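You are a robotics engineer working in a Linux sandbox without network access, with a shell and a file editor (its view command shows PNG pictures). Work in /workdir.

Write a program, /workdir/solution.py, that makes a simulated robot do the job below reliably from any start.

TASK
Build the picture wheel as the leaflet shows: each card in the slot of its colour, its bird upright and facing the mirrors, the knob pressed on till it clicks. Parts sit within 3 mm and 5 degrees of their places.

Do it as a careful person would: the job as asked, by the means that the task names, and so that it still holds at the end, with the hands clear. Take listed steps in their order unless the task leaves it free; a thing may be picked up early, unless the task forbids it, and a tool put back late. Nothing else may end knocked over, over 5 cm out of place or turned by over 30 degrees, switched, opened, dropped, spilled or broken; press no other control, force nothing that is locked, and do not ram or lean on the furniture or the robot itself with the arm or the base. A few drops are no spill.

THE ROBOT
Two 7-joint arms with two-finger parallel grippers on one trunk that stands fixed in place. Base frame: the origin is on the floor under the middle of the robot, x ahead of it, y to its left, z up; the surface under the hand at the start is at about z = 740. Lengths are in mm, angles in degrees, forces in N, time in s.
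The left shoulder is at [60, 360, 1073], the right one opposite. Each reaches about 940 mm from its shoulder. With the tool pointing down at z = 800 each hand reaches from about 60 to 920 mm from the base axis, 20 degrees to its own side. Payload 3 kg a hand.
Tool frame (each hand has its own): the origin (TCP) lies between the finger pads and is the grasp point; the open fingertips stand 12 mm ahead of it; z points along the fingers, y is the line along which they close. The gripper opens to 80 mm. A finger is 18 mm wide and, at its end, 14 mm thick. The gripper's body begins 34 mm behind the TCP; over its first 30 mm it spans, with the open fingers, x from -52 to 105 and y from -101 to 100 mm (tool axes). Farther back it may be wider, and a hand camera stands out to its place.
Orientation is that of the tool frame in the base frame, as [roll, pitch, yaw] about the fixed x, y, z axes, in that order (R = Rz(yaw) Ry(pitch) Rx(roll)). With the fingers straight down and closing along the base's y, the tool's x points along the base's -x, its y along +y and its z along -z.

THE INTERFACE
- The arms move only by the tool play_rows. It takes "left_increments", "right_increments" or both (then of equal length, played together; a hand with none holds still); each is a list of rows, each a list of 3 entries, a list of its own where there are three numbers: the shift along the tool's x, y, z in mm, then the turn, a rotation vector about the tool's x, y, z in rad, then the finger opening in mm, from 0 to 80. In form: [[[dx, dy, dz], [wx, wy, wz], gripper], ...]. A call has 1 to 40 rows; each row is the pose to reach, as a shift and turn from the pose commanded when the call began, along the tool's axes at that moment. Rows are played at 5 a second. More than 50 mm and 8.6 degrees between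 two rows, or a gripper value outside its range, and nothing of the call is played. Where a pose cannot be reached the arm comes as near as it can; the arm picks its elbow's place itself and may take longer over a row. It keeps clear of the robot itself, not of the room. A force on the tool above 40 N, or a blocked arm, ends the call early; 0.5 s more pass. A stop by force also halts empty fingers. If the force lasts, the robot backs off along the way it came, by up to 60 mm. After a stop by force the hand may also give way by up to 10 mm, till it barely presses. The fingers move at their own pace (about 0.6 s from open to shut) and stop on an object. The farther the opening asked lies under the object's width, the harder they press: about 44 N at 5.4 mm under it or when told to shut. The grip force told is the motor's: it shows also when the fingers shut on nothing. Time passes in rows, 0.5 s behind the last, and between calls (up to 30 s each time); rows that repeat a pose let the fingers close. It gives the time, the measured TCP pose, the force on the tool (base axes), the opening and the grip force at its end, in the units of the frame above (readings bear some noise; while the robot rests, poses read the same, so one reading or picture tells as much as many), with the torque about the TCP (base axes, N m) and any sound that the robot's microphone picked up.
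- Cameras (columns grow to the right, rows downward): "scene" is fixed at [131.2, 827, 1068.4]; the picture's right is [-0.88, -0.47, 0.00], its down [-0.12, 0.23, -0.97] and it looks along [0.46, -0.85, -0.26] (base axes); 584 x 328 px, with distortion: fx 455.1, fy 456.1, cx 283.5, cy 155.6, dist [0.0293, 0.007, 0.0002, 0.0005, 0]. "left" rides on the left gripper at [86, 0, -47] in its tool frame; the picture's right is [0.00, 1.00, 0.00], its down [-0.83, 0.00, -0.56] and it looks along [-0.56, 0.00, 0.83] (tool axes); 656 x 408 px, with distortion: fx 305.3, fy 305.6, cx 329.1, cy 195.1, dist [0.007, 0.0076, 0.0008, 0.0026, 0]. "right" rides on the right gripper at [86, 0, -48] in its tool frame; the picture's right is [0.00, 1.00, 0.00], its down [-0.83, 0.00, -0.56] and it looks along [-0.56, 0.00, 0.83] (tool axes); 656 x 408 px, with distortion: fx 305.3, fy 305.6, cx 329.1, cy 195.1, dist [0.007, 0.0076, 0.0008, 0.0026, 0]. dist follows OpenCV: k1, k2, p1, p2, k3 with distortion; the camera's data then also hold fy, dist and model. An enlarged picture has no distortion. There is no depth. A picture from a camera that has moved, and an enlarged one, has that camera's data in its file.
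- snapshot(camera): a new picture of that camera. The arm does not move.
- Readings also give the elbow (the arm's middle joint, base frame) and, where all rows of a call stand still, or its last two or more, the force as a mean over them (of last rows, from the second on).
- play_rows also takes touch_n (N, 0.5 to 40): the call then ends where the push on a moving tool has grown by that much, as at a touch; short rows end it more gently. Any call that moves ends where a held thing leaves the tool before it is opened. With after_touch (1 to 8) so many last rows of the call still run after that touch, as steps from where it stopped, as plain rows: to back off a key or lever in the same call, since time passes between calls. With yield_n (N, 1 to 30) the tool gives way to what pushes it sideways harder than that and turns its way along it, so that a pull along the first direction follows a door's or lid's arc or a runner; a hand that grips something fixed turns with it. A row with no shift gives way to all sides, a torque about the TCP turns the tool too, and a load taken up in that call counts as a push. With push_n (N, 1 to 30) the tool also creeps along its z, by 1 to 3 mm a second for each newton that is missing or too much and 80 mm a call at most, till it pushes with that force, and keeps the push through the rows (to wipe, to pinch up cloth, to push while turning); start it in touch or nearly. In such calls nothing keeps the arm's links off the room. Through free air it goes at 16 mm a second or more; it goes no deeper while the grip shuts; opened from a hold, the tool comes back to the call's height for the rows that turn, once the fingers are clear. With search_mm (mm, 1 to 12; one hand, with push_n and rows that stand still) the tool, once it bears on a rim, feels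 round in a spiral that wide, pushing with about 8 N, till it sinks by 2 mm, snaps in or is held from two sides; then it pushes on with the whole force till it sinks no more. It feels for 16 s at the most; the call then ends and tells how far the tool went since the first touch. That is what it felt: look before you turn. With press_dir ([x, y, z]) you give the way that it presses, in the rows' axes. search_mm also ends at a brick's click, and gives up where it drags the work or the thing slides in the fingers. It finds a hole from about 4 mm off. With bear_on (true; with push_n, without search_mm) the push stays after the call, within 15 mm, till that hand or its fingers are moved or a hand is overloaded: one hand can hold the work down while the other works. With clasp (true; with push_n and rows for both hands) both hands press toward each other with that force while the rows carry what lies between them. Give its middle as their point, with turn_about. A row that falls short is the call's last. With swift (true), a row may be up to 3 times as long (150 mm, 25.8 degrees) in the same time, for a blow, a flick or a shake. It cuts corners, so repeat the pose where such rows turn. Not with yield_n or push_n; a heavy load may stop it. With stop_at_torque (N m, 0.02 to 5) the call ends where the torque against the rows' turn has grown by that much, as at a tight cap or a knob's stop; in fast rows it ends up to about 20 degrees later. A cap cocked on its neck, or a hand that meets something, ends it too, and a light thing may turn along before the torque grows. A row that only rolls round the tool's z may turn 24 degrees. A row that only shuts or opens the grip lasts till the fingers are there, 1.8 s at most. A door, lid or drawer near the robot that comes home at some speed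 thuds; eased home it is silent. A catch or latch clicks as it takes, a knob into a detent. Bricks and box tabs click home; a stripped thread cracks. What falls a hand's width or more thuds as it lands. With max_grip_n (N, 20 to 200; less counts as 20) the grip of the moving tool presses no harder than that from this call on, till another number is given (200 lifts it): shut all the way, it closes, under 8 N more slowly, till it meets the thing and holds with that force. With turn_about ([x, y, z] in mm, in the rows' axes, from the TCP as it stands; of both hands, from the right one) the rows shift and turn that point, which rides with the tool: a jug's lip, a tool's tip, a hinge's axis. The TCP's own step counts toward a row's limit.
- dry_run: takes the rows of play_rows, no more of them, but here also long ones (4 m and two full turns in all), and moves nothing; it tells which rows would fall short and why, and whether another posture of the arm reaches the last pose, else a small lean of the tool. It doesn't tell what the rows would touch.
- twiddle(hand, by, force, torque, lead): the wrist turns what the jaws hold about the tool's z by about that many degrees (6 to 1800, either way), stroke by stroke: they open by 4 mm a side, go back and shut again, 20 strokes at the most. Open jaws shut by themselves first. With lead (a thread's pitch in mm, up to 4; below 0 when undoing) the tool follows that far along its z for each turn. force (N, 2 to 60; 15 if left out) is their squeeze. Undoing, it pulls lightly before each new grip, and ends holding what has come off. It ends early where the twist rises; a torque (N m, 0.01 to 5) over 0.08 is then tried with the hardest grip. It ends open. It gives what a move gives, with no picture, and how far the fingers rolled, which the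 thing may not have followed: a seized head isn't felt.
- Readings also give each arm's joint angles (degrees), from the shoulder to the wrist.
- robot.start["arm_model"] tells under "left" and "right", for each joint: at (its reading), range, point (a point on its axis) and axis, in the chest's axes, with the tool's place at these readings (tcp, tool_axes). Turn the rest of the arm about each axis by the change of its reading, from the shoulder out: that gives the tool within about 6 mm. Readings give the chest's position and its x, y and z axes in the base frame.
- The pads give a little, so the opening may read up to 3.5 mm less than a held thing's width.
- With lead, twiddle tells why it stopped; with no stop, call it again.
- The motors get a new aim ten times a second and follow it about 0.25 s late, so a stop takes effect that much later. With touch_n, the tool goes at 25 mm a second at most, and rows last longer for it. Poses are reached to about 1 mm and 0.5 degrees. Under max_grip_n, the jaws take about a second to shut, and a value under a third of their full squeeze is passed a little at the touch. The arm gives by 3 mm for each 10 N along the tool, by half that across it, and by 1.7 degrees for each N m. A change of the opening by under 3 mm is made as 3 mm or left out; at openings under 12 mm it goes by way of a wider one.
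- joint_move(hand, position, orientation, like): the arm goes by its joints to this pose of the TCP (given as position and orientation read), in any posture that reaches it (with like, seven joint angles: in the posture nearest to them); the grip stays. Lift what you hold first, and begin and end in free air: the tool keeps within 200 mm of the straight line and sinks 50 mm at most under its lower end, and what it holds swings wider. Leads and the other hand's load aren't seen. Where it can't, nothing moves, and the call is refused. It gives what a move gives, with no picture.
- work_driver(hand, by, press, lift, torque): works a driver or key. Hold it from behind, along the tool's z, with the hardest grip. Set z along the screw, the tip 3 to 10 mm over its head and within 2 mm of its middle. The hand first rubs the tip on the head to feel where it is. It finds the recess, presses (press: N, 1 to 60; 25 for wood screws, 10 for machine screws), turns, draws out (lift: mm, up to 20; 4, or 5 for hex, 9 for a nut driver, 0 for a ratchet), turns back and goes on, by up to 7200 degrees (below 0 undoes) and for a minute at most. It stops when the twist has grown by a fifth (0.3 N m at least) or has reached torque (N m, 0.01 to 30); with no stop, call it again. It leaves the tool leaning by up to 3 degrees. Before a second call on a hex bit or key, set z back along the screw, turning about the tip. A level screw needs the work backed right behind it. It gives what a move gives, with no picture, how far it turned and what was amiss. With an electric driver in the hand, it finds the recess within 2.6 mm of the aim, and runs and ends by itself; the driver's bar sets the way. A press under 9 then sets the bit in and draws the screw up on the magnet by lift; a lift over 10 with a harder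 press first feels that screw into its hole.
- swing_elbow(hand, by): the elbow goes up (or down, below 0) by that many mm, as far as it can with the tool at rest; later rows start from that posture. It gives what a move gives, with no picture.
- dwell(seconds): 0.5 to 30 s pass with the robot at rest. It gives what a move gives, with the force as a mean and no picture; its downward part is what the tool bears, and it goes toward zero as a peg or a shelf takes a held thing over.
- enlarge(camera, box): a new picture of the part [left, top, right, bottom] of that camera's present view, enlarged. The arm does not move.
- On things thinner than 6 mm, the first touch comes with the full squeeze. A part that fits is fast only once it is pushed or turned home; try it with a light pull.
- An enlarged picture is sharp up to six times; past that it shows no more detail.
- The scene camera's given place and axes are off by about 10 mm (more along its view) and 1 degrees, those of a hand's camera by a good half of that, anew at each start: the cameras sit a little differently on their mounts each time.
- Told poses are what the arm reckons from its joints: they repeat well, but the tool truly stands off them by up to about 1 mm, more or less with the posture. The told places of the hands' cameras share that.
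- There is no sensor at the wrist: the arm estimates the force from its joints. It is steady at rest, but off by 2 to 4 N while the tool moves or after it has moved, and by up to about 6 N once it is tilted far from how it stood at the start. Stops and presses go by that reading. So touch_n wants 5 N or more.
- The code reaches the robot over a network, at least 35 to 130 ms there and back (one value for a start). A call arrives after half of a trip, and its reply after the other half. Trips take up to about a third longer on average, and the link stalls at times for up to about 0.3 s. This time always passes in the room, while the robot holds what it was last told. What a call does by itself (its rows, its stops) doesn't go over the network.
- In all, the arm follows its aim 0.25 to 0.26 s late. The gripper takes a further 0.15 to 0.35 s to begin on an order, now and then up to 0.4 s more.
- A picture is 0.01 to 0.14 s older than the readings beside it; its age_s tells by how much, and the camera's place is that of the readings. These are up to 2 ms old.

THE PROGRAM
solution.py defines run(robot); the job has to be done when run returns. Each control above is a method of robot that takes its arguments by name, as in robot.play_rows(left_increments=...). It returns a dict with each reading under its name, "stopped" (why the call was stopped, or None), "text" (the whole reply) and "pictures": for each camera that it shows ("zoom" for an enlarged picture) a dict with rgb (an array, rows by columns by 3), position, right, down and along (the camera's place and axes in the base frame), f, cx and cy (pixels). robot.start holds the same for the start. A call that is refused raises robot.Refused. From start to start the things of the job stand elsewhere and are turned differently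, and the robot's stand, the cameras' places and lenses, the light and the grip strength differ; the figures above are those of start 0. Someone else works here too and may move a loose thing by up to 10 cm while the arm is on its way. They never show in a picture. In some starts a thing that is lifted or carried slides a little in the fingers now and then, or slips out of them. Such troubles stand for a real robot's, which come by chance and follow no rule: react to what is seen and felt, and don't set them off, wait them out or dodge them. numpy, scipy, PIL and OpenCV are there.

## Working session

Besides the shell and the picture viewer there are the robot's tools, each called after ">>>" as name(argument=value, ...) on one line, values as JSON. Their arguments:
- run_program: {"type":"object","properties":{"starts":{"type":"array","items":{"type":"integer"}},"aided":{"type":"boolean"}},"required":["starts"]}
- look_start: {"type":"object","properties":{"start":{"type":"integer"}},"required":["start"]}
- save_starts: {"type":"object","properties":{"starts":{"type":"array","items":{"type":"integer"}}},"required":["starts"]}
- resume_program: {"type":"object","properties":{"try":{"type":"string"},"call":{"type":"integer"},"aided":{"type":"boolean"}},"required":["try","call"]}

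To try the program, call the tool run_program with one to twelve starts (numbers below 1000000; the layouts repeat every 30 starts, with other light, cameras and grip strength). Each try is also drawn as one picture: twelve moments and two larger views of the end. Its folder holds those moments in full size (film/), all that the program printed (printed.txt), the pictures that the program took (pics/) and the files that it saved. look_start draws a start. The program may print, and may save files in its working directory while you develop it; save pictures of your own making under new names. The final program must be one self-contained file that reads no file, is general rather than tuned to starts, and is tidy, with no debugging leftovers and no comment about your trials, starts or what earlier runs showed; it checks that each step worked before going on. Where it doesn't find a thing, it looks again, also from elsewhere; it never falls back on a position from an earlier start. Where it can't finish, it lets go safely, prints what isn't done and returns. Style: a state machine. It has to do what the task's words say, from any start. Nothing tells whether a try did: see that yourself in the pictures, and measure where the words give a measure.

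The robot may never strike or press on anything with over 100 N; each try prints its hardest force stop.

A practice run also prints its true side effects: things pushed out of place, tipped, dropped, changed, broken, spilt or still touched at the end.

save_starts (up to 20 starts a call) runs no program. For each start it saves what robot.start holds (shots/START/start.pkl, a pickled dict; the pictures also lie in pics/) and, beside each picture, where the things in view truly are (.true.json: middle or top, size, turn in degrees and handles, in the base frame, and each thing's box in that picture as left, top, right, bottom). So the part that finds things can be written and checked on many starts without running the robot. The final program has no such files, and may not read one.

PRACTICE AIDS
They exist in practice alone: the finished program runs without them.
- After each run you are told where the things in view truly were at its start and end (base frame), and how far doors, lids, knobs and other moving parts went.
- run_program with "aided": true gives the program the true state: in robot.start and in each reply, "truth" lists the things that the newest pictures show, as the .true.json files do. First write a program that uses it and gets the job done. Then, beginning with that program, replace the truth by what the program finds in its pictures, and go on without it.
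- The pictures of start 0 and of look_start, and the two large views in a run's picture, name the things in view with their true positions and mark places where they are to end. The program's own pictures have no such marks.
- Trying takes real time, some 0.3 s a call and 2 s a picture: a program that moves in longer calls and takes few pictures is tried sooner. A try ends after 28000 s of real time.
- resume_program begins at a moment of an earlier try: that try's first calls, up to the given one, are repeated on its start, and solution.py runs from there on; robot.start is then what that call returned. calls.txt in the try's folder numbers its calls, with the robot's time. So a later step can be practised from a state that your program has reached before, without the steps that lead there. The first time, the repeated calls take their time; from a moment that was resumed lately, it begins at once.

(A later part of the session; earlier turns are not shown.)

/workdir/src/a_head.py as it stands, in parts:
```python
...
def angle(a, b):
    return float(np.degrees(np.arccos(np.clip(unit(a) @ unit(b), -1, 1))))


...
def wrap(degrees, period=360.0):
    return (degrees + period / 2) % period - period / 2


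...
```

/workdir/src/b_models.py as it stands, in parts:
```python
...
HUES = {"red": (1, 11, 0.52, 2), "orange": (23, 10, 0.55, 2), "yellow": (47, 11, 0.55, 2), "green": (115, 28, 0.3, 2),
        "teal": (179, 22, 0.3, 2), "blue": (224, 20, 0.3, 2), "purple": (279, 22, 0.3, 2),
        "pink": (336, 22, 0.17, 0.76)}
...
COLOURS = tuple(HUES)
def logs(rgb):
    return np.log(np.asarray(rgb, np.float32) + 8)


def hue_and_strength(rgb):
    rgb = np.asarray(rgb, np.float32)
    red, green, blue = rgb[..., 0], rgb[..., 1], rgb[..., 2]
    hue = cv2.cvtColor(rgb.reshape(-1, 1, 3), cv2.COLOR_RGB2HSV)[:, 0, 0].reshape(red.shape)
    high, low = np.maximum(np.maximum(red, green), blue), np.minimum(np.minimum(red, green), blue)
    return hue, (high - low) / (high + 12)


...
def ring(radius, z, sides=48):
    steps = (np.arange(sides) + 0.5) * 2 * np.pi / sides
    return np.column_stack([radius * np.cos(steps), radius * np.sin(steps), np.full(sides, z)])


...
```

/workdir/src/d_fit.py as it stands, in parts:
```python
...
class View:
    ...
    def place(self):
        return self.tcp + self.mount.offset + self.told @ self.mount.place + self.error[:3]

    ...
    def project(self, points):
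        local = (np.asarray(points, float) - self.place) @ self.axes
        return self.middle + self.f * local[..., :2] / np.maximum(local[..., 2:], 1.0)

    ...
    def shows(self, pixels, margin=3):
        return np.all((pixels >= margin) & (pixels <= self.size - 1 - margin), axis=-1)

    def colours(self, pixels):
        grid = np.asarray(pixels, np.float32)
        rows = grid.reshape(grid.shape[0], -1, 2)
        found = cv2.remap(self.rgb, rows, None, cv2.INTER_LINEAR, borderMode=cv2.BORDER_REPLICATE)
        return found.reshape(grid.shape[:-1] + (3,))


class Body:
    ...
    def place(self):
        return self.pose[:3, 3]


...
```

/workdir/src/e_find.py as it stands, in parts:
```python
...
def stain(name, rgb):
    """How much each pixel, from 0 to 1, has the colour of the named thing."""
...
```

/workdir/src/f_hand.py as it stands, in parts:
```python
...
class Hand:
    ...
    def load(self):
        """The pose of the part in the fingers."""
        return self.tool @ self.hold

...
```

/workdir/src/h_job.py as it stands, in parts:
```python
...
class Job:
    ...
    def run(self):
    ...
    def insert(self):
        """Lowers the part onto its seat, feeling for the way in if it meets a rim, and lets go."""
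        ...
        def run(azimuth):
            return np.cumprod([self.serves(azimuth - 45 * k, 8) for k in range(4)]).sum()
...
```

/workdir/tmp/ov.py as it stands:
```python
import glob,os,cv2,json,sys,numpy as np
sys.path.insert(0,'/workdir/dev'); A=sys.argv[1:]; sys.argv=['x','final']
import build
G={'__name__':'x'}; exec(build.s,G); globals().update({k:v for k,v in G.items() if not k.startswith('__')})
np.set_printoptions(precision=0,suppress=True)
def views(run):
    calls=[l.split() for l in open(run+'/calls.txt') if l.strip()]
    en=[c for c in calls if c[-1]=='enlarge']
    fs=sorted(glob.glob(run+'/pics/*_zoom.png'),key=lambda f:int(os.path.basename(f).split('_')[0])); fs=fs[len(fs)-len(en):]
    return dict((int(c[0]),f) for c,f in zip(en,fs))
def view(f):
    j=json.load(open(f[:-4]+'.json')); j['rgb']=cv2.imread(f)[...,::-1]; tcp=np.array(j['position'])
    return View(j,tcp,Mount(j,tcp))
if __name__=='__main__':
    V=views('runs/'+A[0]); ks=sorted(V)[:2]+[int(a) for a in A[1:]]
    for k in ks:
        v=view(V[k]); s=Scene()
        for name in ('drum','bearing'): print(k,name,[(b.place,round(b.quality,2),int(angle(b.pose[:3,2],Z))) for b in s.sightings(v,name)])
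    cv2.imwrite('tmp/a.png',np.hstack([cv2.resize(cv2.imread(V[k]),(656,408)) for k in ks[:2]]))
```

>>> run_program(starts=[258,259,260,261,262,263,264,265,266,267,268,269])

```text
start 258: the program ran to its end; ended at 672 s after 408 calls; force stops 0; side effects: none; picture: runs/062_start258/film.png
truly, at the start (base frame, mm): walnut wheel foot middle [653.0, 21.0, 799.0], turned -47.0 degrees; brass bearing middle [521.0, 270.0, 752.0], turned -50.0 degrees; slotted platter middle [690.0, 261.0, 762.0], turned -44.0 degrees; mirror drum middle [731.0, -207.0, 779.0], turned -152.0 degrees; red bird card middle [578.0, -240.0, 774.0], turned -88.0 degrees; orange bird card middle [510.0, -296.0, 774.0], turned -88.0 degrees; yellow bird card middle [581.0, -348.0, 774.0], turned -88.0 degrees; green bird card middle [507.0, -188.0, 774.0], turned -88.0 degrees; teal bird card middle [511.0, -350.0, 774.0], turned -88.0 degrees; blue bird card middle [580.0, -294.0, 774.0], turned -88.0 degrees; purple bird card middle [508.0, -242.0, 774.0], turned -88.0 degrees; pink bird card middle [577.0, -186.0, 774.0], turned -88.0 degrees; ball knob middle [701.0, -317.0, 759.0], turned 159.0 degrees; bird card board middle [604.0, -266.0, 748.0], turned -88.0 degrees; platter board middle [655.0, 260.0, 750.0], turned -89.0 degrees; picture wheel leaflet middle [965.0, 40.0, 873.0], turned -100.0 degrees
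truly, at the end (base frame, mm): walnut wheel foot middle [654.0, 21.0, 799.0], turned -47.0 degrees; brass bearing middle [653.0, 21.0, 775.0], turned -41.0 degrees; slotted platter middle [653.0, 21.0, 794.0], turned -157.0 degrees; mirror drum middle [653.0, 21.0, 817.0], turned -23.0 degrees; red bird card middle [681.0, -43.0, 812.0], turned -157.0 degrees; orange bird card middle [628.0, -44.0, 812.0], turned 158.0 degrees; yellow bird card middle [589.0, -7.0, 812.0], turned 113.0 degrees; green bird card middle [588.0, 46.0, 812.0], turned 68.0 degrees; teal bird card middle [626.0, 85.0, 812.0], turned 23.0 degrees; blue bird card middle [680.0, 86.0, 812.0], turned -21.0 degrees; purple bird card middle [718.0, 48.0, 812.0], turned -66.0 degrees; pink bird card middle [718.0, -5.0, 812.0], turned -112.0 degrees; ball knob middle [654.0, 21.0, 861.0], turned 92.0 degrees; bird card board middle [604.0, -266.0, 748.0], turned -88.0 degrees; platter board middle [655.0, 260.0, 750.0], turned -89.0 degrees
The picture wheel is built.

start 259: the program ran to its end; ended at 683 s after 423 calls; force stops 0; side effects: none; picture: runs/062_start259/film.png
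truly, at the start (base frame, mm): walnut wheel foot middle [617.0, -73.0, 799.0], turned 37.0 degrees; brass bearing middle [592.0, 303.0, 753.0], turned -31.0 degrees; slotted platter middle [727.0, 216.0, 762.0], turned -61.0 degrees; mirror drum middle [809.0, -240.0, 779.0], turned 70.0 degrees; red bird card middle [655.0, -283.0, 774.0], turned -90.0 degrees; orange bird card middle [585.0, -337.0, 774.0], turned -90.0 degrees; yellow bird card middle [655.0, -391.0, 774.0], turned -90.0 degrees; green bird card middle [585.0, -229.0, 774.0], turned -90.0 degrees; teal bird card middle [585.0, -391.0, 774.0], turned -90.0 degrees; blue bird card middle [655.0, -337.0, 774.0], turned -90.0 degrees; purple bird card middle [585.0, -283.0, 774.0], turned -90.0 degrees; pink bird card middle [655.0, -229.0, 774.0], turned -90.0 degrees; ball knob middle [799.0, -430.0, 752.0], turned -112.0 degrees; platter board middle [694.0, 226.0, 750.0], turned -106.0 degrees; bird card board middle [680.0, -310.0, 748.0], turned -90.0 degrees; picture wheel leaflet middle [1037.0, 10.0, 873.0], turned -101.0 degrees
truly, at the end (base frame, mm): walnut wheel foot middle [616.0, -74.0, 799.0], turned 37.0 degrees; brass bearing middle [616.0, -74.0, 775.0], turned 75.0 degrees; slotted platter middle [616.0, -74.0, 794.0], turned -156.0 degrees; mirror drum middle [616.0, -74.0, 817.0], turned -112.0 degrees; red bird card middle [645.0, -138.0, 812.0], turned -156.0 degrees; orange bird card middle [591.0, -139.0, 812.0], turned 159.0 degrees; yellow bird card middle [552.0, -102.0, 812.0], turned 114.0 degrees; green bird card middle [551.0, -49.0, 812.0], turned 69.0 degrees; teal bird card middle [588.0, -10.0, 812.0], turned 24.0 degrees; blue bird card middle [642.0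, -8.0, 812.0], turned -21.0 degrees; purple bird card middle [680.0, -45.0, 812.0], turned -66.0 degrees; pink bird card middle [682.0, -99.0, 812.0], turned -111.0 degrees; ball knob middle [616.0, -74.0, 861.0], turned 114.0 degrees; bird card board middle [679.0, -309.0, 748.0], turned -90.0 degrees
bearing: it does not sit right
blue: the blue slipped out of the fingers
The picture wheel is built.

start 260: the program ran to its end; ended at 1050 s after 589 calls; force stops 0; side effects: none; picture: runs/062_start260/film.png
truly, at the start (base frame, mm): walnut wheel foot middle [610.0, 85.0, 799.0], turned 4.0 degrees; brass bearing middle [501.0, 319.0, 753.0], turned 12.0 degrees; slotted platter middle [665.0, 320.0, 762.0], turned -45.0 degrees; mirror drum middle [752.0, -67.0, 776.0], turned 93.0 degrees; red bird card middle [630.0, -165.0, 774.0], turned -95.0 degrees; orange bird card middle [556.0, -212.0, 774.0], turned -95.0 degrees; yellow bird card middle [620.0, -273.0, 774.0], turned -95.0 degrees; green bird card middle [565.0, -105.0, 774.0], turned -95.0 degrees; teal bird card middle [551.0, -266.0, 774.0], turned -95.0 degrees; blue bird card middle [625.0, -219.0, 774.0], turned -95.0 degrees; purple bird card middle [560.0, -159.0, 774.0], turned -95.0 degrees; pink bird card middle [635.0, -111.0, 774.0], turned -95.0 degrees; ball knob middle [519.0, -261.0, 759.0], turned 149.0 degrees; platter board middle [630.0, 320.0, 750.0], turned -90.0 degrees; bird card board middle [653.0, -194.0, 748.0], turned -95.0 degrees
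truly, at the end (base frame, mm): walnut wheel foot middle [612.0, 82.0, 799.0], turned 4.0 degrees; brass bearing middle [611.0, 82.0, 775.0], turned 63.0 degrees; slotted platter middle [612.0, 81.0, 794.0], turned -156.0 degrees; mirror drum middle [611.0, 82.0, 817.0], turned -66.0 degrees; red bird card middle [677.0, 57.0, 812.0], turned -110.0 degrees; orange bird card middle [587.0, 16.0, 812.0], turned 159.0 degrees; yellow bird card middle [548.0, 52.0, 812.0], turned 115.0 degrees; green bird card middle [546.0, 106.0, 812.0], turned 69.0 degrees; teal bird card middle [583.0, 145.0, 812.0], turned 24.0 degrees; blue bird card middle [636.0, 147.0, 812.0], turned -21.0 degrees; purple bird card middle [675.0, 110.0, 812.0], turned -65.0 degrees; pink bird card middle [634.0, -111.0, 774.0], turned -95.0 degrees; ball knob middle [518.0, -261.0, 759.0], turned 149.0 degrees; platter board middle [630.0, 320.0, 750.0], turned -90.0 degrees
pink: the pink is nowhere to be seen
pink: its picture does not show
pink: its picture does not show
pink: its picture does not show
pink: the pink is not where it was
pink: the pink is not where it was
pink: the pink is not in its place on the wheel
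Not done: pink, knob

start 261: the program ran to its end; ended at 701 s after 451 calls; force stops 0; side effects: none; picture: runs/062_start261/film.png
truly, at the start (base frame, mm): walnut wheel foot middle [459.0, 71.0, 799.0], turned 84.0 degrees; brass bearing middle [412.0, 390.0, 753.0], turned 73.0 degrees; slotted platter middle [583.0, 335.0, 762.0], turned -33.0 degrees; mirror drum middle [579.0, -116.0, 779.0], turned 166.0 degrees; red bird card middle [497.0, -192.0, 774.0], turned -91.0 degrees; orange bird card middle [425.0, -244.0, 774.0], turned -91.0 degrees; yellow bird card middle [494.0, -300.0, 774.0], turned -91.0 degrees; green bird card middle [428.0, -136.0, 774.0], turned -91.0 degrees; teal bird card middle [424.0, -298.0, 774.0], turned -91.0 degrees; blue bird card middle [495.0, -246.0, 774.0], turned -91.0 degrees; purple bird card middle [427.0, -190.0, 774.0], turned -91.0 degrees; pink bird card middle [498.0, -138.0, 774.0], turned -91.0 degrees; ball knob middle [674.0, -145.0, 751.0], turned -129.0 degrees; bird card board middle [521.0, -219.0, 748.0], turned -91.0 degrees; picture wheel leaflet middle [889.0, 25.0, 873.0], turned -73.0 degrees; platter board middle [549.0, 328.0, 750.0], turned -78.0 degrees
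truly, at the end (base frame, mm): walnut wheel foot middle [459.0, 71.0, 799.0], turned 84.0 degrees; slotted platter middle [459.0, 71.0, 794.0], turned -153.0 degrees; mirror drum middle [459.0, 71.0, 817.0], turned -19.0 degrees; red bird card middle [491.0, 9.0, 812.0], turned -153.0 degrees; orange bird card middle [438.0, 5.0, 812.0], turned 162.0 degrees; yellow bird card middle [397.0, 39.0, 812.0], turned 117.0 degrees; green bird card middle [393.0, 93.0, 812.0], turned 72.0 degrees; teal bird card middle [428.0, 134.0, 812.0], turned 27.0 degrees; blue bird card middle [481.0, 138.0, 812.0], turned -17.0 degrees; purple bird card middle [522.0, 103.0, 812.0], turned -62.0 degrees; pink bird card middle [526.0, 50.0, 812.0], turned -108.0 degrees; ball knob middle [459.0, 71.0, 861.0], turned -161.0 degrees; platter board middle [549.0, 328.0, 750.0], turned -78.0 degrees; bird card board middle [521.0, -219.0, 748.0], turned -91.0 degrees
The picture wheel is built.

start 262: the program ran to its end; ended at 610 s after 398 calls; force stops 0; side effects: none; picture: runs/062_start262/film.png
truly, at the start (base frame, mm): walnut wheel foot middle [579.0, -29.0, 799.0], turned -31.0 degrees; brass bearing middle [523.0, 278.0, 753.0], turned -95.0 degrees; slotted platter middle [673.0, 217.0, 762.0], turned -54.0 degrees; mirror drum middle [738.0, -145.0, 771.0], turned 96.0 degrees; red bird card middle [616.0, -291.0, 774.0], turned -95.0 degrees; orange bird card middle [542.0, -340.0, 774.0], turned -95.0 degrees; yellow bird card middle [608.0, -399.0, 774.0], turned -95.0 degrees; green bird card middle [551.0, -232.0, 774.0], turned -95.0 degrees; teal bird card middle [538.0, -393.0, 774.0], turned -95.0 degrees; blue bird card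 middle [612.0, -345.0, 774.0], turned -95.0 degrees; purple bird card middle [547.0, -286.0, 774.0], turned -95.0 degrees; pink bird card middle [621.0, -238.0, 774.0], turned -95.0 degrees; ball knob middle [572.0, -368.0, 759.0], turned 100.0 degrees; bird card board middle [639.0, -320.0, 748.0], turned -95.0 degrees; platter board middle [638.0, 222.0, 750.0], turned -99.0 degrees
truly, at the end (base frame, mm): walnut wheel foot middle [579.0, -29.0, 799.0], turned -31.0 degrees; brass bearing middle [579.0, -29.0, 775.0], turned -4.0 degrees; slotted platter middle [579.0, -29.0, 794.0], turned -156.0 degrees; mirror drum middle [578.0, -29.0, 817.0], turned -112.0 degrees; red bird card middle [607.0, -93.0, 812.0], turned -156.0 degrees; orange bird card middle [554.0, -94.0, 812.0], turned 159.0 degrees; yellow bird card middle [515.0, -58.0, 812.0], turned 114.0 degrees; green bird card middle [513.0, -4.0, 812.0], turned 69.0 degrees; teal bird card middle [550.0, 35.0, 812.0], turned 24.0 degrees; blue bird card middle [604.0, 37.0, 812.0], turned -21.0 degrees; purple bird card middle [642.0, 0.0, 812.0], turned -66.0 degrees; pink bird card middle [644.0, -53.0, 812.0], turned -111.0 degrees; ball knob middle [579.0, -29.0, 861.0], turned 75.0 degrees; bird card board middle [639.0, -320.0, 748.0], turned -95.0 degrees; platter board middle [638.0, 222.0, 750.0], turned -99.0 degrees
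The picture wheel is built.

start 263: the program ran to its end; ended at 720 s after 449 calls; force stops 0; side effects: none; picture: runs/062_start263/film.png
truly, at the start (base frame, mm): walnut wheel foot middle [379.0, 49.0, 799.0], turned -115.0 degrees; brass bearing middle [376.0, 344.0, 753.0], turned -86.0 degrees; slotted platter middle [511.0, 353.0, 762.0], turned -41.0 degrees; mirror drum middle [526.0, -92.0, 777.0], turned 157.0 degrees; red bird card middle [463.0, -187.0, 774.0], turned -92.0 degrees; orange bird card middle [391.0, -238.0, 774.0], turned -92.0 degrees; yellow bird card middle [459.0, -295.0, 774.0], turned -92.0 degrees; green bird card middle [395.0, -131.0, 774.0], turned -92.0 degrees; teal bird card middle [389.0, -292.0, 774.0], turned -92.0 degrees; blue bird card middle [461.0, -241.0, 774.0], turned -92.0 degrees; purple bird card middle [393.0, -185.0, 774.0], turned -92.0 degrees; pink bird card middle [465.0, -133.0, 774.0], turned -92.0 degrees; ball knob middle [546.0, -265.0, 759.0], turned -17.0 degrees; bird card board middle [487.0, -215.0, 748.0], turned -92.0 degrees; picture wheel leaflet middle [816.0, 168.0, 873.0], turned -98.0 degrees; platter board middle [476.0, 350.0, 750.0], turned -86.0 degrees
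truly, at the end (base frame, mm): walnut wheel foot middle [379.0, 49.0, 799.0], turned -115.0 degrees; slotted platter middle [379.0, 49.0, 794.0], turned -156.0 degrees; mirror drum middle [379.0, 49.0, 817.0], turned -68.0 degrees; red bird card middle [408.0, -15.0, 812.0], turned -155.0 degrees; orange bird card middle [354.0, -16.0, 812.0], turned 159.0 degrees; yellow bird card middle [315.0, 21.0, 812.0], turned 114.0 degrees; green bird card middle [313.0, 74.0, 812.0], turned 69.0 degrees; teal bird card middle [350.0, 113.0, 812.0], turned 24.0 degrees; blue bird card middle [404.0, 114.0, 812.0], turned -21.0 degrees; purple bird card middle [443.0, 77.0, 812.0], turned -66.0 degrees; pink bird card middle [444.0, 24.0, 812.0], turned -111.0 degrees; ball knob middle [379.0, 49.0, 861.0], turned -112.0 degrees; platter board middle [476.0, 350.0, 750.0], turned -86.0 degrees; bird card board middle [487.0, -215.0, 748.0], turned -92.0 degrees
drum: the drum is not where it was
The picture wheel is built.

start 264: the program ran to its end; ended at 635 s after 400 calls; force stops 0; side effects: none; picture: runs/062_start264/film.png
truly, at the start (base frame, mm): walnut wheel foot middle [507.0, -45.0, 799.0], turned 88.0 degrees; brass bearing middle [447.0, 294.0, 753.0], turned -96.0 degrees; slotted platter middle [581.0, 280.0, 762.0], turned -51.0 degrees; mirror drum middle [642.0, -184.0, 779.0], turned -15.0 degrees; red bird card middle [495.0, -239.0, 774.0], turned -88.0 degrees; orange bird card middle [427.0, -296.0, 774.0], turned -88.0 degrees; yellow bird card middle [499.0, -347.0, 774.0], turned -88.0 degrees; green bird card middle [423.0, -188.0, 774.0], turned -88.0 degrees; teal bird card middle [429.0, -350.0, 774.0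], turned -88.0 degrees; blue bird card middle [497.0, -293.0, 774.0], turned -88.0 degrees; purple bird card middle [425.0, -242.0, 774.0], turned -88.0 degrees; pink bird card middle [493.0, -185.0, 774.0], turned -88.0 degrees; ball knob middle [552.0, -352.0, 759.0], turned -3.0 degrees; bird card board middle [521.0, -265.0, 748.0], turned -88.0 degrees; platter board middle [547.0, 284.0, 750.0], turned -96.0 degrees
truly, at the end (base frame, mm): walnut wheel foot middle [507.0, -45.0, 799.0], turned 88.0 degrees; brass bearing middle [506.0, -45.0, 775.0], turned -49.0 degrees; slotted platter middle [506.0, -45.0, 794.0], turned -156.0 degrees; mirror drum middle [506.0, -45.0, 817.0], turned 113.0 degrees; red bird card middle [536.0, -108.0, 812.0], turned -156.0 degrees; orange bird card middle [482.0, -110.0, 812.0], turned 160.0 degrees; yellow bird card middle [443.0, -74.0, 812.0], turned 114.0 degrees; green bird card middle [441.0, -20.0, 812.0], turned 69.0 degrees; teal bird card middle [477.0, 19.0, 812.0], turned 24.0 degrees; blue bird card middle [531.0, 21.0, 812.0], turned -20.0 degrees; purple bird card middle [570.0, -16.0, 812.0], turned -65.0 degrees; pink bird card middle [572.0, -69.0, 812.0], turned -111.0 degrees; ball knob middle [507.0, -45.0, 861.0], turned -105.0 degrees; platter board middle [547.0, 284.0, 750.0], turned -96.0 degrees; bird card board middle [520.0, -265.0, 748.0], turned -88.0 degrees
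The picture wheel is built.

start 265: the program ran to its end; ended at 846 s after 529 calls; force stops 0; side effects: none; picture: runs/062_start265/film.png
truly, at the start (base frame, mm): walnut wheel foot middle [411.0, 96.0, 799.0], turned -163.0 degrees; brass bearing middle [388.0, 305.0, 753.0], turned -82.0 degrees; slotted platter middle [522.0, 324.0, 762.0], turned -37.0 degrees; mirror drum middle [595.0, -189.0, 779.0], turned -98.0 degrees; red bird card middle [470.0, -187.0, 774.0], turned -98.0 degrees; orange bird card middle [393.0, -231.0, 774.0], turned -98.0 degrees; yellow bird card middle [455.0, -294.0, 774.0], turned -98.0 degrees; green bird card middle [408.0, -124.0, 774.0], turned -98.0 degrees; teal bird card middle [386.0, -285.0, 774.0], turned -98.0 degrees; blue bird card middle [463.0, -241.0, 774.0], turned -98.0 degrees; purple bird card middle [401.0, -178.0, 774.0], turned -98.0 degrees; pink bird card middle [477.0, -134.0, 774.0], turned -98.0 degrees; ball knob middle [491.0, -318.0, 759.0], turned 33.0 degrees; bird card board middle [491.0, -218.0, 748.0], turned -98.0 degrees; platter board middle [487.0, 319.0, 750.0], turned -82.0 degrees; picture wheel leaflet middle [809.0, 27.0, 873.0], turned -103.0 degrees
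truly, at the end (base frame, mm): walnut wheel foot middle [412.0, 96.0, 799.0], turned -163.0 degrees; brass bearing middle [411.0, 96.0, 775.0], turned -92.0 degrees; slotted platter middle [412.0, 96.0, 794.0], turned -154.0 degrees; mirror drum middle [412.0, 96.0, 817.0], turned 69.0 degrees; red bird card middle [443.0, 34.0, 812.0], turned -154.0 degrees; orange bird card middle [389.0, 30.0, 812.0], turned 161.0 degrees; yellow bird card middle [349.0, 65.0, 812.0], turned 116.0 degrees; green bird card middle [346.0, 119.0, 812.0], turned 71.0 degrees; teal bird card middle [381.0, 159.0, 812.0], turned 26.0 degrees; blue bird card middle [435.0, 162.0, 812.0], turned -18.0 degrees; purple bird card middle [475.0, 127.0, 812.0], turned -64.0 degrees; pink bird card middle [478.0, 74.0, 812.0], turned -110.0 degrees; ball knob middle [412.0, 96.0, 861.0], turned -48.0 degrees; platter board middle [487.0, 319.0, 750.0], turned -82.0 degrees; bird card board middle [489.0, -217.0, 748.0], turned -98.0 degrees
knob: the knob is not where it was
The picture wheel is built.

start 266: the program ran to its end; ended at 633 s after 400 calls; force stops 0; side effects: none; picture: runs/062_start266/film.png
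truly, at the start (base frame, mm): walnut wheel foot middle [572.0, 44.0, 799.0], turned 82.0 degrees; brass bearing middle [420.0, 341.0, 753.0], turned -98.0 degrees; slotted platter middle [554.0, 322.0, 762.0], turned -53.0 degrees; mirror drum middle [590.0, -185.0, 779.0], turned -135.0 degrees; red bird card middle [520.0, -192.0, 774.0], turned -90.0 degrees; orange bird card middle [450.0, -246.0, 774.0], turned -90.0 degrees; yellow bird card middle [520.0, -300.0, 774.0], turned -90.0 degrees; green bird card middle [450.0, -138.0, 774.0], turned -90.0 degrees; teal bird card middle [450.0, -300.0, 774.0], turned -90.0 degrees; blue bird card middle [520.0, -246.0, 774.0], turned -90.0 degrees; purple bird card middle [450.0, -192.0, 774.0], turned -90.0 degrees; pink bird card middle [520.0, -138.0, 774.0], turned -90.0 degrees; ball knob middle [395.0, -342.0, 751.0], turned -120.0 degrees; bird card board middle [545.0, -219.0, 748.0], turned -90.0 degrees; picture wheel leaflet middle [841.0, 136.0, 873.0], turned -100.0 degrees; platter board middle [519.0, 327.0, 750.0], turned -98.0 degrees
truly, at the end (base frame, mm): walnut wheel foot middle [572.0, 43.0, 799.0], turned 83.0 degrees; slotted platter middle [571.0, 43.0, 794.0], turned -156.0 degrees; mirror drum middle [571.0, 43.0, 817.0], turned 69.0 degrees; red bird card middle [600.0, -20.0, 812.0], turned -155.0 degrees; orange bird card middle [547.0, -22.0, 812.0], turned 160.0 degrees; yellow bird card middle [508.0, 14.0, 812.0], turned 114.0 degrees; green bird card middle [506.0, 67.0, 812.0], turned 69.0 degrees; teal bird card middle [542.0, 107.0, 812.0], turned 25.0 degrees; blue bird card middle [596.0, 109.0, 812.0], turned -20.0 degrees; purple bird card middle [635.0, 72.0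, 812.0], turned -65.0 degrees; pink bird card middle [637.0, 19.0, 812.0], turned -111.0 degrees; ball knob middle [572.0, 43.0, 861.0], turned -83.0 degrees; platter board middle [519.0, 327.0, 750.0], turned -98.0 degrees; bird card board middle [543.0, -219.0, 748.0], turned -90.0 degrees
The picture wheel is built.

start 267: the program ran to its end; ended at 708 s after 447 calls; force stops 0; side effects: none; picture: runs/062_start267/film.png
truly, at the start (base frame, mm): walnut wheel foot middle [440.0, 74.0, 799.0], turned -63.0 degrees; brass bearing middle [476.0, 368.0, 753.0], turned 91.0 degrees; slotted platter middle [598.0, 367.0, 762.0], turned 84.0 degrees; mirror drum middle [582.0, -127.0, 779.0], turned 155.0 degrees; red bird card middle [430.0, -188.0, 774.0], turned -91.0 degrees; orange bird card middle [359.0, -241.0, 774.0], turned -91.0 degrees; yellow bird card middle [428.0, -296.0, 774.0], turned -91.0 degrees; green bird card middle [360.0, -133.0, 774.0], turned -91.0 degrees; teal bird card middle [358.0, -295.0, 774.0], turned -91.0 degrees; blue bird card middle [429.0, -242.0, 774.0], turned -91.0 degrees; purple bird card middle [360.0, -187.0, 774.0], turned -91.0 degrees; pink bird card middle [430.0, -134.0, 774.0], turned -91.0 degrees; ball knob middle [361.0, -361.0, 751.0], turned -117.0 degrees; bird card board middle [454.0, -215.0, 748.0], turned -91.0 degrees; picture wheel leaflet middle [852.0, -15.0, 873.0], turned -90.0 degrees
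truly, at the end (base frame, mm): walnut wheel foot middle [440.0, 74.0, 799.0], turned -63.0 degrees; brass bearing middle [440.0, 75.0, 775.0], turned 135.0 degrees; slotted platter middle [441.0, 74.0, 794.0], turned -156.0 degrees; mirror drum middle [440.0, 74.0, 817.0], turned -21.0 degrees; red bird card middle [469.0, 10.0, 812.0], turned -156.0 degrees; orange bird card middle [416.0, 9.0, 812.0], turned 159.0 degrees; yellow bird card middle [377.0, 45.0, 812.0], turned 114.0 degrees; green bird card middle [375.0, 99.0, 812.0], turned 69.0 degrees; teal bird card middle [412.0, 138.0, 812.0], turned 24.0 degrees; blue bird card middle [466.0, 139.0, 812.0], turned -21.0 degrees; purple bird card middle [505.0, 103.0, 812.0], turned -66.0 degrees; pink bird card middle [506.0, 49.0, 812.0], turned -111.0 degrees; ball knob middle [440.0, 74.0, 861.0], turned 66.0 degrees; platter board middle [473.0, 351.0, 750.0], turned -91.0 degrees; bird card board middle [454.0, -215.0, 748.0], turned -91.0 degrees
green: the green did not go in
blue: the blue did not go in
The picture wheel is built.

start 268: the program ran to its end; ended at 707 s after 444 calls; force stops 0; side effects: none; picture: runs/062_start268/film.png
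truly, at the start (base frame, mm): walnut wheel foot middle [437.0, 39.0, 799.0], turned 23.0 degrees; brass bearing middle [397.0, 344.0, 753.0], turned -87.0 degrees; slotted platter middle [532.0, 351.0, 762.0], turned -42.0 degrees; mirror drum middle [554.0, -113.0, 779.0], turned -86.0 degrees; red bird card middle [465.0, -178.0, 774.0], turned -91.0 degrees; orange bird card middle [394.0, -231.0, 774.0], turned -91.0 degrees; yellow bird card middle [464.0, -286.0, 774.0], turned -91.0 degrees; green bird card middle [396.0, -123.0, 774.0], turned -91.0 degrees; teal bird card middle [394.0, -285.0, 774.0], turned -91.0 degrees; blue bird card middle [464.0, -232.0, 774.0], turned -91.0 degrees; purple bird card middle [395.0, -177.0, 774.0], turned -91.0 degrees; pink bird card middle [466.0, -124.0, 774.0], turned -91.0 degrees; ball knob middle [589.0, -329.0, 751.0], turned 163.0 degrees; bird card board middle [490.0, -205.0, 748.0], turned -91.0 degrees; picture wheel leaflet middle [812.0, -50.0, 873.0], turned -70.0 degrees; platter board middle [497.0, 349.0, 750.0], turned -87.0 degrees
truly, at the end (base frame, mm): walnut wheel foot middle [437.0, 40.0, 799.0], turned 23.0 degrees; slotted platter middle [437.0, 40.0, 794.0], turned -155.0 degrees; mirror drum middle [437.0, 40.0, 817.0], turned 69.0 degrees; red bird card middle [467.0, -23.0, 812.0], turned -155.0 degrees; orange bird card middle [414.0, -26.0, 812.0], turned 160.0 degrees; yellow bird card middle [374.0, 10.0, 812.0], turned 115.0 degrees; green bird card middle [371.0, 63.0, 812.0], turned 70.0 degrees; teal bird card middle [408.0, 103.0, 812.0], turned 25.0 degrees; blue bird card middle [461.0, 106.0, 812.0], turned -20.0 degrees; purple bird card middle [500.0, 70.0,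 812.0], turned -65.0 degrees; pink bird card middle [503.0, 16.0, 812.0], turned -110.0 degrees; ball knob middle [437.0, 40.0, 861.0], turned 57.0 degrees; platter board middle [498.0, 349.0, 750.0], turned -87.0 degrees; bird card board middle [490.0, -205.0, 748.0], turned -91.0 degrees
The picture wheel is built.

start 269: the program ran to its end; ended at 705 s after 430 calls; force stops 0; side effects: none; picture: runs/062_start269/film.png
truly, at the start (base frame, mm): walnut wheel foot middle [517.0, 66.0, 799.0], turned 9.0 degrees; brass bearing middle [363.0, 305.0, 753.0], turned -152.0 degrees; slotted platter middle [525.0, 317.0, 762.0], turned -39.0 degrees; mirror drum middle [497.0, -97.0, 777.0], turned 106.0 degrees; red bird card middle [426.0, -189.0, 774.0], turned -94.0 degrees; orange bird card middle [353.0, -239.0, 774.0], turned -94.0 degrees; yellow bird card middle [420.0, -297.0, 774.0], turned -94.0 degrees; green bird card middle [360.0, -131.0, 774.0], turned -94.0 degrees; teal bird card middle [350.0, -293.0, 774.0], turned -94.0 degrees; blue bird card middle [423.0, -243.0, 774.0], turned -94.0 degrees; purple bird card middle [356.0, -185.0, 774.0], turned -94.0 degrees; pink bird card middle [430.0, -135.0, 774.0], turned -94.0 degrees; ball knob middle [623.0, -203.0, 751.0], turned -93.0 degrees; picture wheel leaflet middle [857.0, 63.0, 873.0], turned -74.0 degrees; bird card board middle [450.0, -218.0, 748.0], turned -94.0 degrees; platter board middle [490.0, 314.0, 750.0], turned -84.0 degrees
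truly, at the end (base frame, mm): walnut wheel foot middle [517.0, 66.0, 799.0], turned 9.0 degrees; slotted platter middle [516.0, 66.0, 794.0], turned -155.0 degrees; mirror drum middle [516.0, 66.0, 817.0], turned -112.0 degrees; red bird card middle [546.0, 3.0, 812.0], turned -155.0 degrees; orange bird card middle [493.0, 1.0, 812.0], turned 160.0 degrees; yellow bird card middle [453.0, 37.0, 812.0], turned 115.0 degrees; green bird card middle [451.0, 90.0, 812.0], turned 70.0 degrees; teal bird card middle [487.0, 130.0, 812.0], turned 25.0 degrees; blue bird card middle [541.0, 132.0, 812.0], turned -20.0 degrees; purple bird card middle [580.0, 96.0, 812.0], turned -65.0 degrees; pink bird card middle [582.0, 43.0, 812.0], turned -110.0 degrees; ball knob middle [517.0, 66.0, 861.0], turned -165.0 degrees; platter board middle [490.0, 314.0, 750.0], turned -84.0 degrees; bird card board middle [448.0, -218.0, 748.0], turned -94.0 degrees
The picture wheel is built.
```

```bash
cd /workdir; python - <<'E'
import sys; sys.path.insert(0,'/workdir/tmp'); sys.argv=['x']
from ov import *
V=views('runs/062_start260')
for k in sorted(V):
    if 275<k<345: j=json.load(open(V[k][:-4]+'.json')); print(k,np.round(j['position']).astype(int).tolist(),int(j['f']),end=' | ')
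E
```

```text
276 [470, -255, 987] 940 | 278 [553, -243, 877] 561 | 286 [709, 39, 967] 338 | 287 [607, 436, 956] 838 | 297 [620, -36, 1006] 780 | 298 [607, 436, 956] 1081 | 300 [468, -244, 1156] 309 | 301 [468, -244, 1156] 559 | 302 [468, -244, 1156] 559 | 303 [468, -244, 1156] 562 | 307 [498, 18, 1046] 940 | 309 [541, -96, 1046] 936 | 311 [500, 157, 996] 941 | 313 [506, 38, 1046] 936 | 315 [538, 66, 988] 941 | 317 [581, -47, 988] 941 | 319 [591, -78, 964] 940 | 321 [751, -93, 965] 945 | 323 [346, -5, 1155] 309 | 324 [347, -5, 1155] 559 | 325 [347, -5, 1155] 559 | 326 [347, -5, 1155] 562 | 327 [347, -5, 1155] 565 | 329 [280, -405, 1155] 309 | 330 [280, -405, 1155] 559 | 331 [280, -405, 1155] 559 | 332 [280, -405, 1155] 562 | 333 [280, -405, 1155] 565 | 335 [499, 26, 1028] 936 | 337 [542, -87, 1031] 945 | 339 [597, 27, 1014] 821 | 341 [562, -77, 1012] 945 | 343 [485, 3, 1032] 945 | 
```

```bash
cd /workdir && python - <<'E'
import sys; sys.path.insert(0,'/workdir/tmp'); sys.argv=['x']
from ov import *
V=views('runs/062_start260'); ims=[]
for k in (276,300,301,302,303,307,329,332,333):
    im=cv2.resize(cv2.imread(V[k]),(500,311)); cv2.putText(im,f'#{k}',(5,18),0,.6,(0,255,255),2); ims.append(im)
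cv2.imwrite('tmp/a.png',np.vstack([np.hstack(ims[k:k+3]) for k in range(0,9,3)]))
E
```

```text
(no output)
```

View /workdir/tmp/a.png

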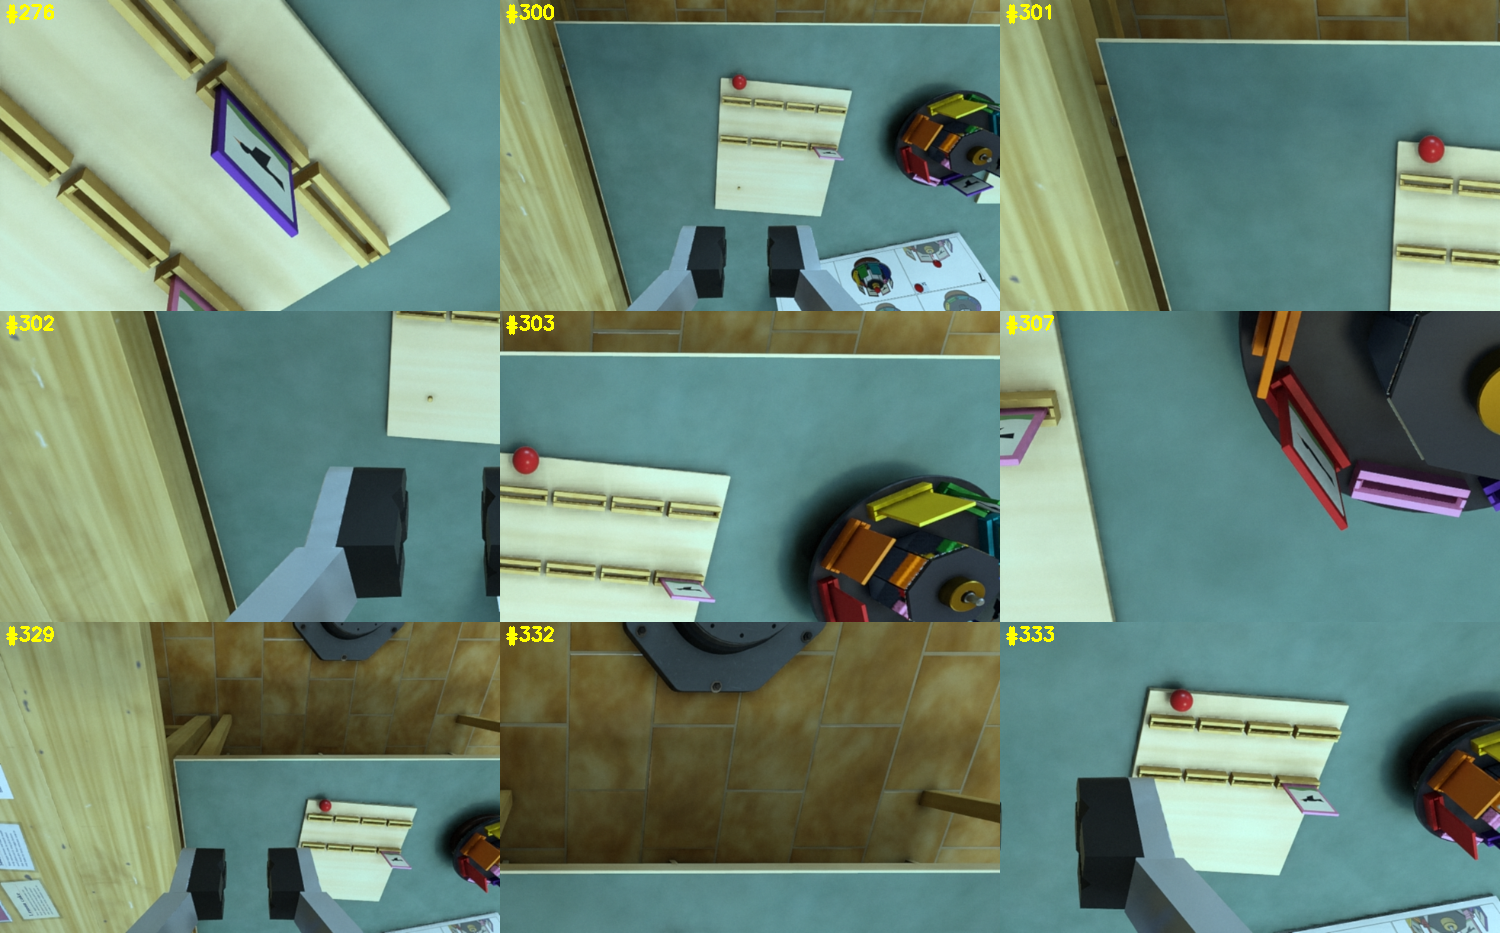

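```bash
cd /workdir && cat > tmp/wb.py <<'E'
"""per run and camera: colours of foot, table, and of the pink and red cards"""
import sys; sys.path.insert(0,'/workdir/tmp')
from ov import *
import pickle
from multiprocessing import Pool
def truth(start):
    T={}
    for f in glob.glob(f'/workdir/shots/{start%30}/pics/*.true.json'):
        for t in json.load(open(f))['things']: T[t['name']]=t
    return T
def one(run):
    try: V=views(run)
    except Exception: return None
    ks=sorted(V)
    if len(ks)<60 or ks[1]>8: return None
    T=truth(int(run.split('start')[1])); foot=np.array([*T['walnut wheel foot']['centre'][:2],740.])
    J={k:json.load(open(V[k][:-4]+'.json')) for k in ks}; out=dict(run=run[5:])
    R=view(V[ks[1]]); 
    if not (R.place[2]>1050 and R.place[1]<0): return None
    F,Tb=[],[]
    for k in ks[2:7]:
        v=view(V[k])
        for store,pts in ((F,np.vstack([ring(r,11.8) for r in (28,37,46)])),(Tb,np.vstack([ring(r,0) for r in (72,80,88)]))):
            px=v.project(foot+pts); store.append(v.colours(px[v.shows(px)]))
    out['foot']=np.median(np.diff(logs(np.vstack(F)),axis=1),axis=0); out['table']=np.median(np.diff(logs(np.vstack(Tb)),axis=1),axis=0)
    m=stain('table',R.rgb)>0; out['wide']=np.median(np.diff(logs(R.rgb[m]),axis=1),axis=0); out['light']=np.median(R.rgb[m][:,1])
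    for name in COLOURS:
        c=np.array(T[name+' bird card']['centre']); got=[]
        for k in ks[14:]:
            j=J[k]; d=c-j['position']
            if angle(d,j['along'])<45 and 850<j['f']<1050 and np.linalg.norm(d)<300:
                px=np.array([j['cx'],j['cy']])+j['f']*np.array([d@j['right'],d@j['down']])/(d@j['along'])
                if np.linalg.norm(px-(328,204))<40 and len(got)<2:
                    rgb=view(V[k]).rgb[104:304,228:428].reshape(-1,3); h,s=hue_and_strength(rgb)
                    lo,hi,ms={'pink':(285,365,.15),'red':(345,375,.5),'purple':(250,305,.35),'orange':(12,34,.7),'yellow':(38,66,.75),'green':(95,150,.45),'teal':(165,200,.55),'blue':(205,245,.5)}[name]
                    keep=((h-lo)%360<hi-lo)&(s>ms)&(rgb.max(1)>30)
                    if keep.sum()>300: got.append(rgb[keep][::max(1,keep.sum()//200)])
        if got: out[name]=np.vstack(got)
    return out
if __name__=='__main__':
    R=[r for r in Pool(2).map(one,sorted(glob.glob('runs/0[3-6]*_start*')),4) if r]; pickle.dump(R,open('tmp/wb.pkl','wb')); print(len(R))
E
timeout 570 python tmp/wb.py; cat > tmp/wb2.py <<'E'
import sys; sys.path.insert(0,'/workdir/tmp')
from ov import *
import pickle; np.set_printoptions(precision=2)
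R=pickle.load(open('tmp/wb.pkl','rb')); P=[0,2,50,98,100]
for ref in ('foot','table','wide'):
    D=np.array([r[ref] for r in R]); print(ref,'G-R',np.percentile(D[:,0],P),'B-G',np.percentile(D[:,1],P),'260:',[r[ref] for r in R if r['run']=='062_start260'])
for name in COLOURS:
    for ref in (None,'foot','table','wide'):
        med=ref and np.median([r[ref] for r in R],axis=0); H=[]
        for r in R:
            if name not in r: continue
            d=r[ref]-med if ref else np.zeros(2); rgb=np.clip((r[name]+8)*np.exp([d[0],0,-d[1]])-8,0,255)
            h,s=hue_and_strength(rgb); H.append((HUES[name][0]+np.median(wrap(h-HUES[name][0])),np.median(s)))
        H=np.array(H); print('|' if ref else name[:4]+' %d'%len(H),'%.0f..%.0f sd%.1f s%.2f..%.2f'%(H[:,0].min(),H[:,0].max(),H[:,0].std(),H[:,1].min(),H[:,1].max()),end=' ')
    print()
E
python tmp/wb2.py
```

```text
162
foot G-R [-0.66 -0.6  -0.53 -0.43 -0.24] B-G [-0.68 -0.63 -0.53 -0.42 -0.35] 260: [array([-0.24, -0.39], dtype=float32)]
table G-R [-0.01  0.03  0.1   0.19  0.4 ] B-G [-0.27 -0.23 -0.16 -0.06  0.01] 260: [array([0.4 , 0.01], dtype=float32)]
wide G-R [0.01 0.04 0.11 0.2  0.38] B-G [-0.27 -0.24 -0.16 -0.06 -0.01] 260: [array([ 0.38, -0.01], dtype=float32)]
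red 154 -1..6 sd0.9 s0.65..0.79 | 2..4 sd0.5 s0.71..0.77 | 1..5 sd0.6 s0.71..0.77 | 1..5 sd0.6 s0.70..0.77 
oran 148 20..30 sd1.2 s0.75..0.89 | 20..26 sd1.0 s0.78..0.88 | 20..26 sd1.0 s0.77..0.88 | 20..26 sd1.0 s0.77..0.88 
yell 149 39..60 sd2.2 s0.77..0.86 | 40..47 sd1.4 s0.80..0.86 | 39..48 sd1.4 s0.79..0.85 | 40..48 sd1.3 s0.79..0.85 
gree 150 101..133 sd4.6 s0.50..0.61 | 102..122 sd2.6 s0.52..0.59 | 102..124 sd2.4 s0.51..0.60 | 102..126 sd2.5 s0.51..0.60 
teal 127 166..190 sd4.2 s0.59..0.77 | 169..184 sd3.2 s0.62..0.70 | 170..187 sd3.0 s0.62..0.68 | 170..187 sd3.1 s0.62..0.69 
blue 146 223..229 sd1.0 s0.57..0.75 | 223..229 sd1.2 s0.58..0.68 | 224..228 sd0.8 s0.58..0.67 | 224..228 sd0.8 s0.58..0.67 
purp 144 253..300 sd6.3 s0.46..0.61 | 267..293 sd3.8 s0.48..0.59 | 268..295 sd3.6 s0.47..0.56 | 266..294 sd3.6 s0.47..0.57 
pink 144 313..359 sd5.7 s0.28..0.52 | 337..355 sd3.4 s0.37..0.48 | 333..356 sd3.8 s0.35..0.49 | 332..356 sd4.1 s0.35..0.49 
```

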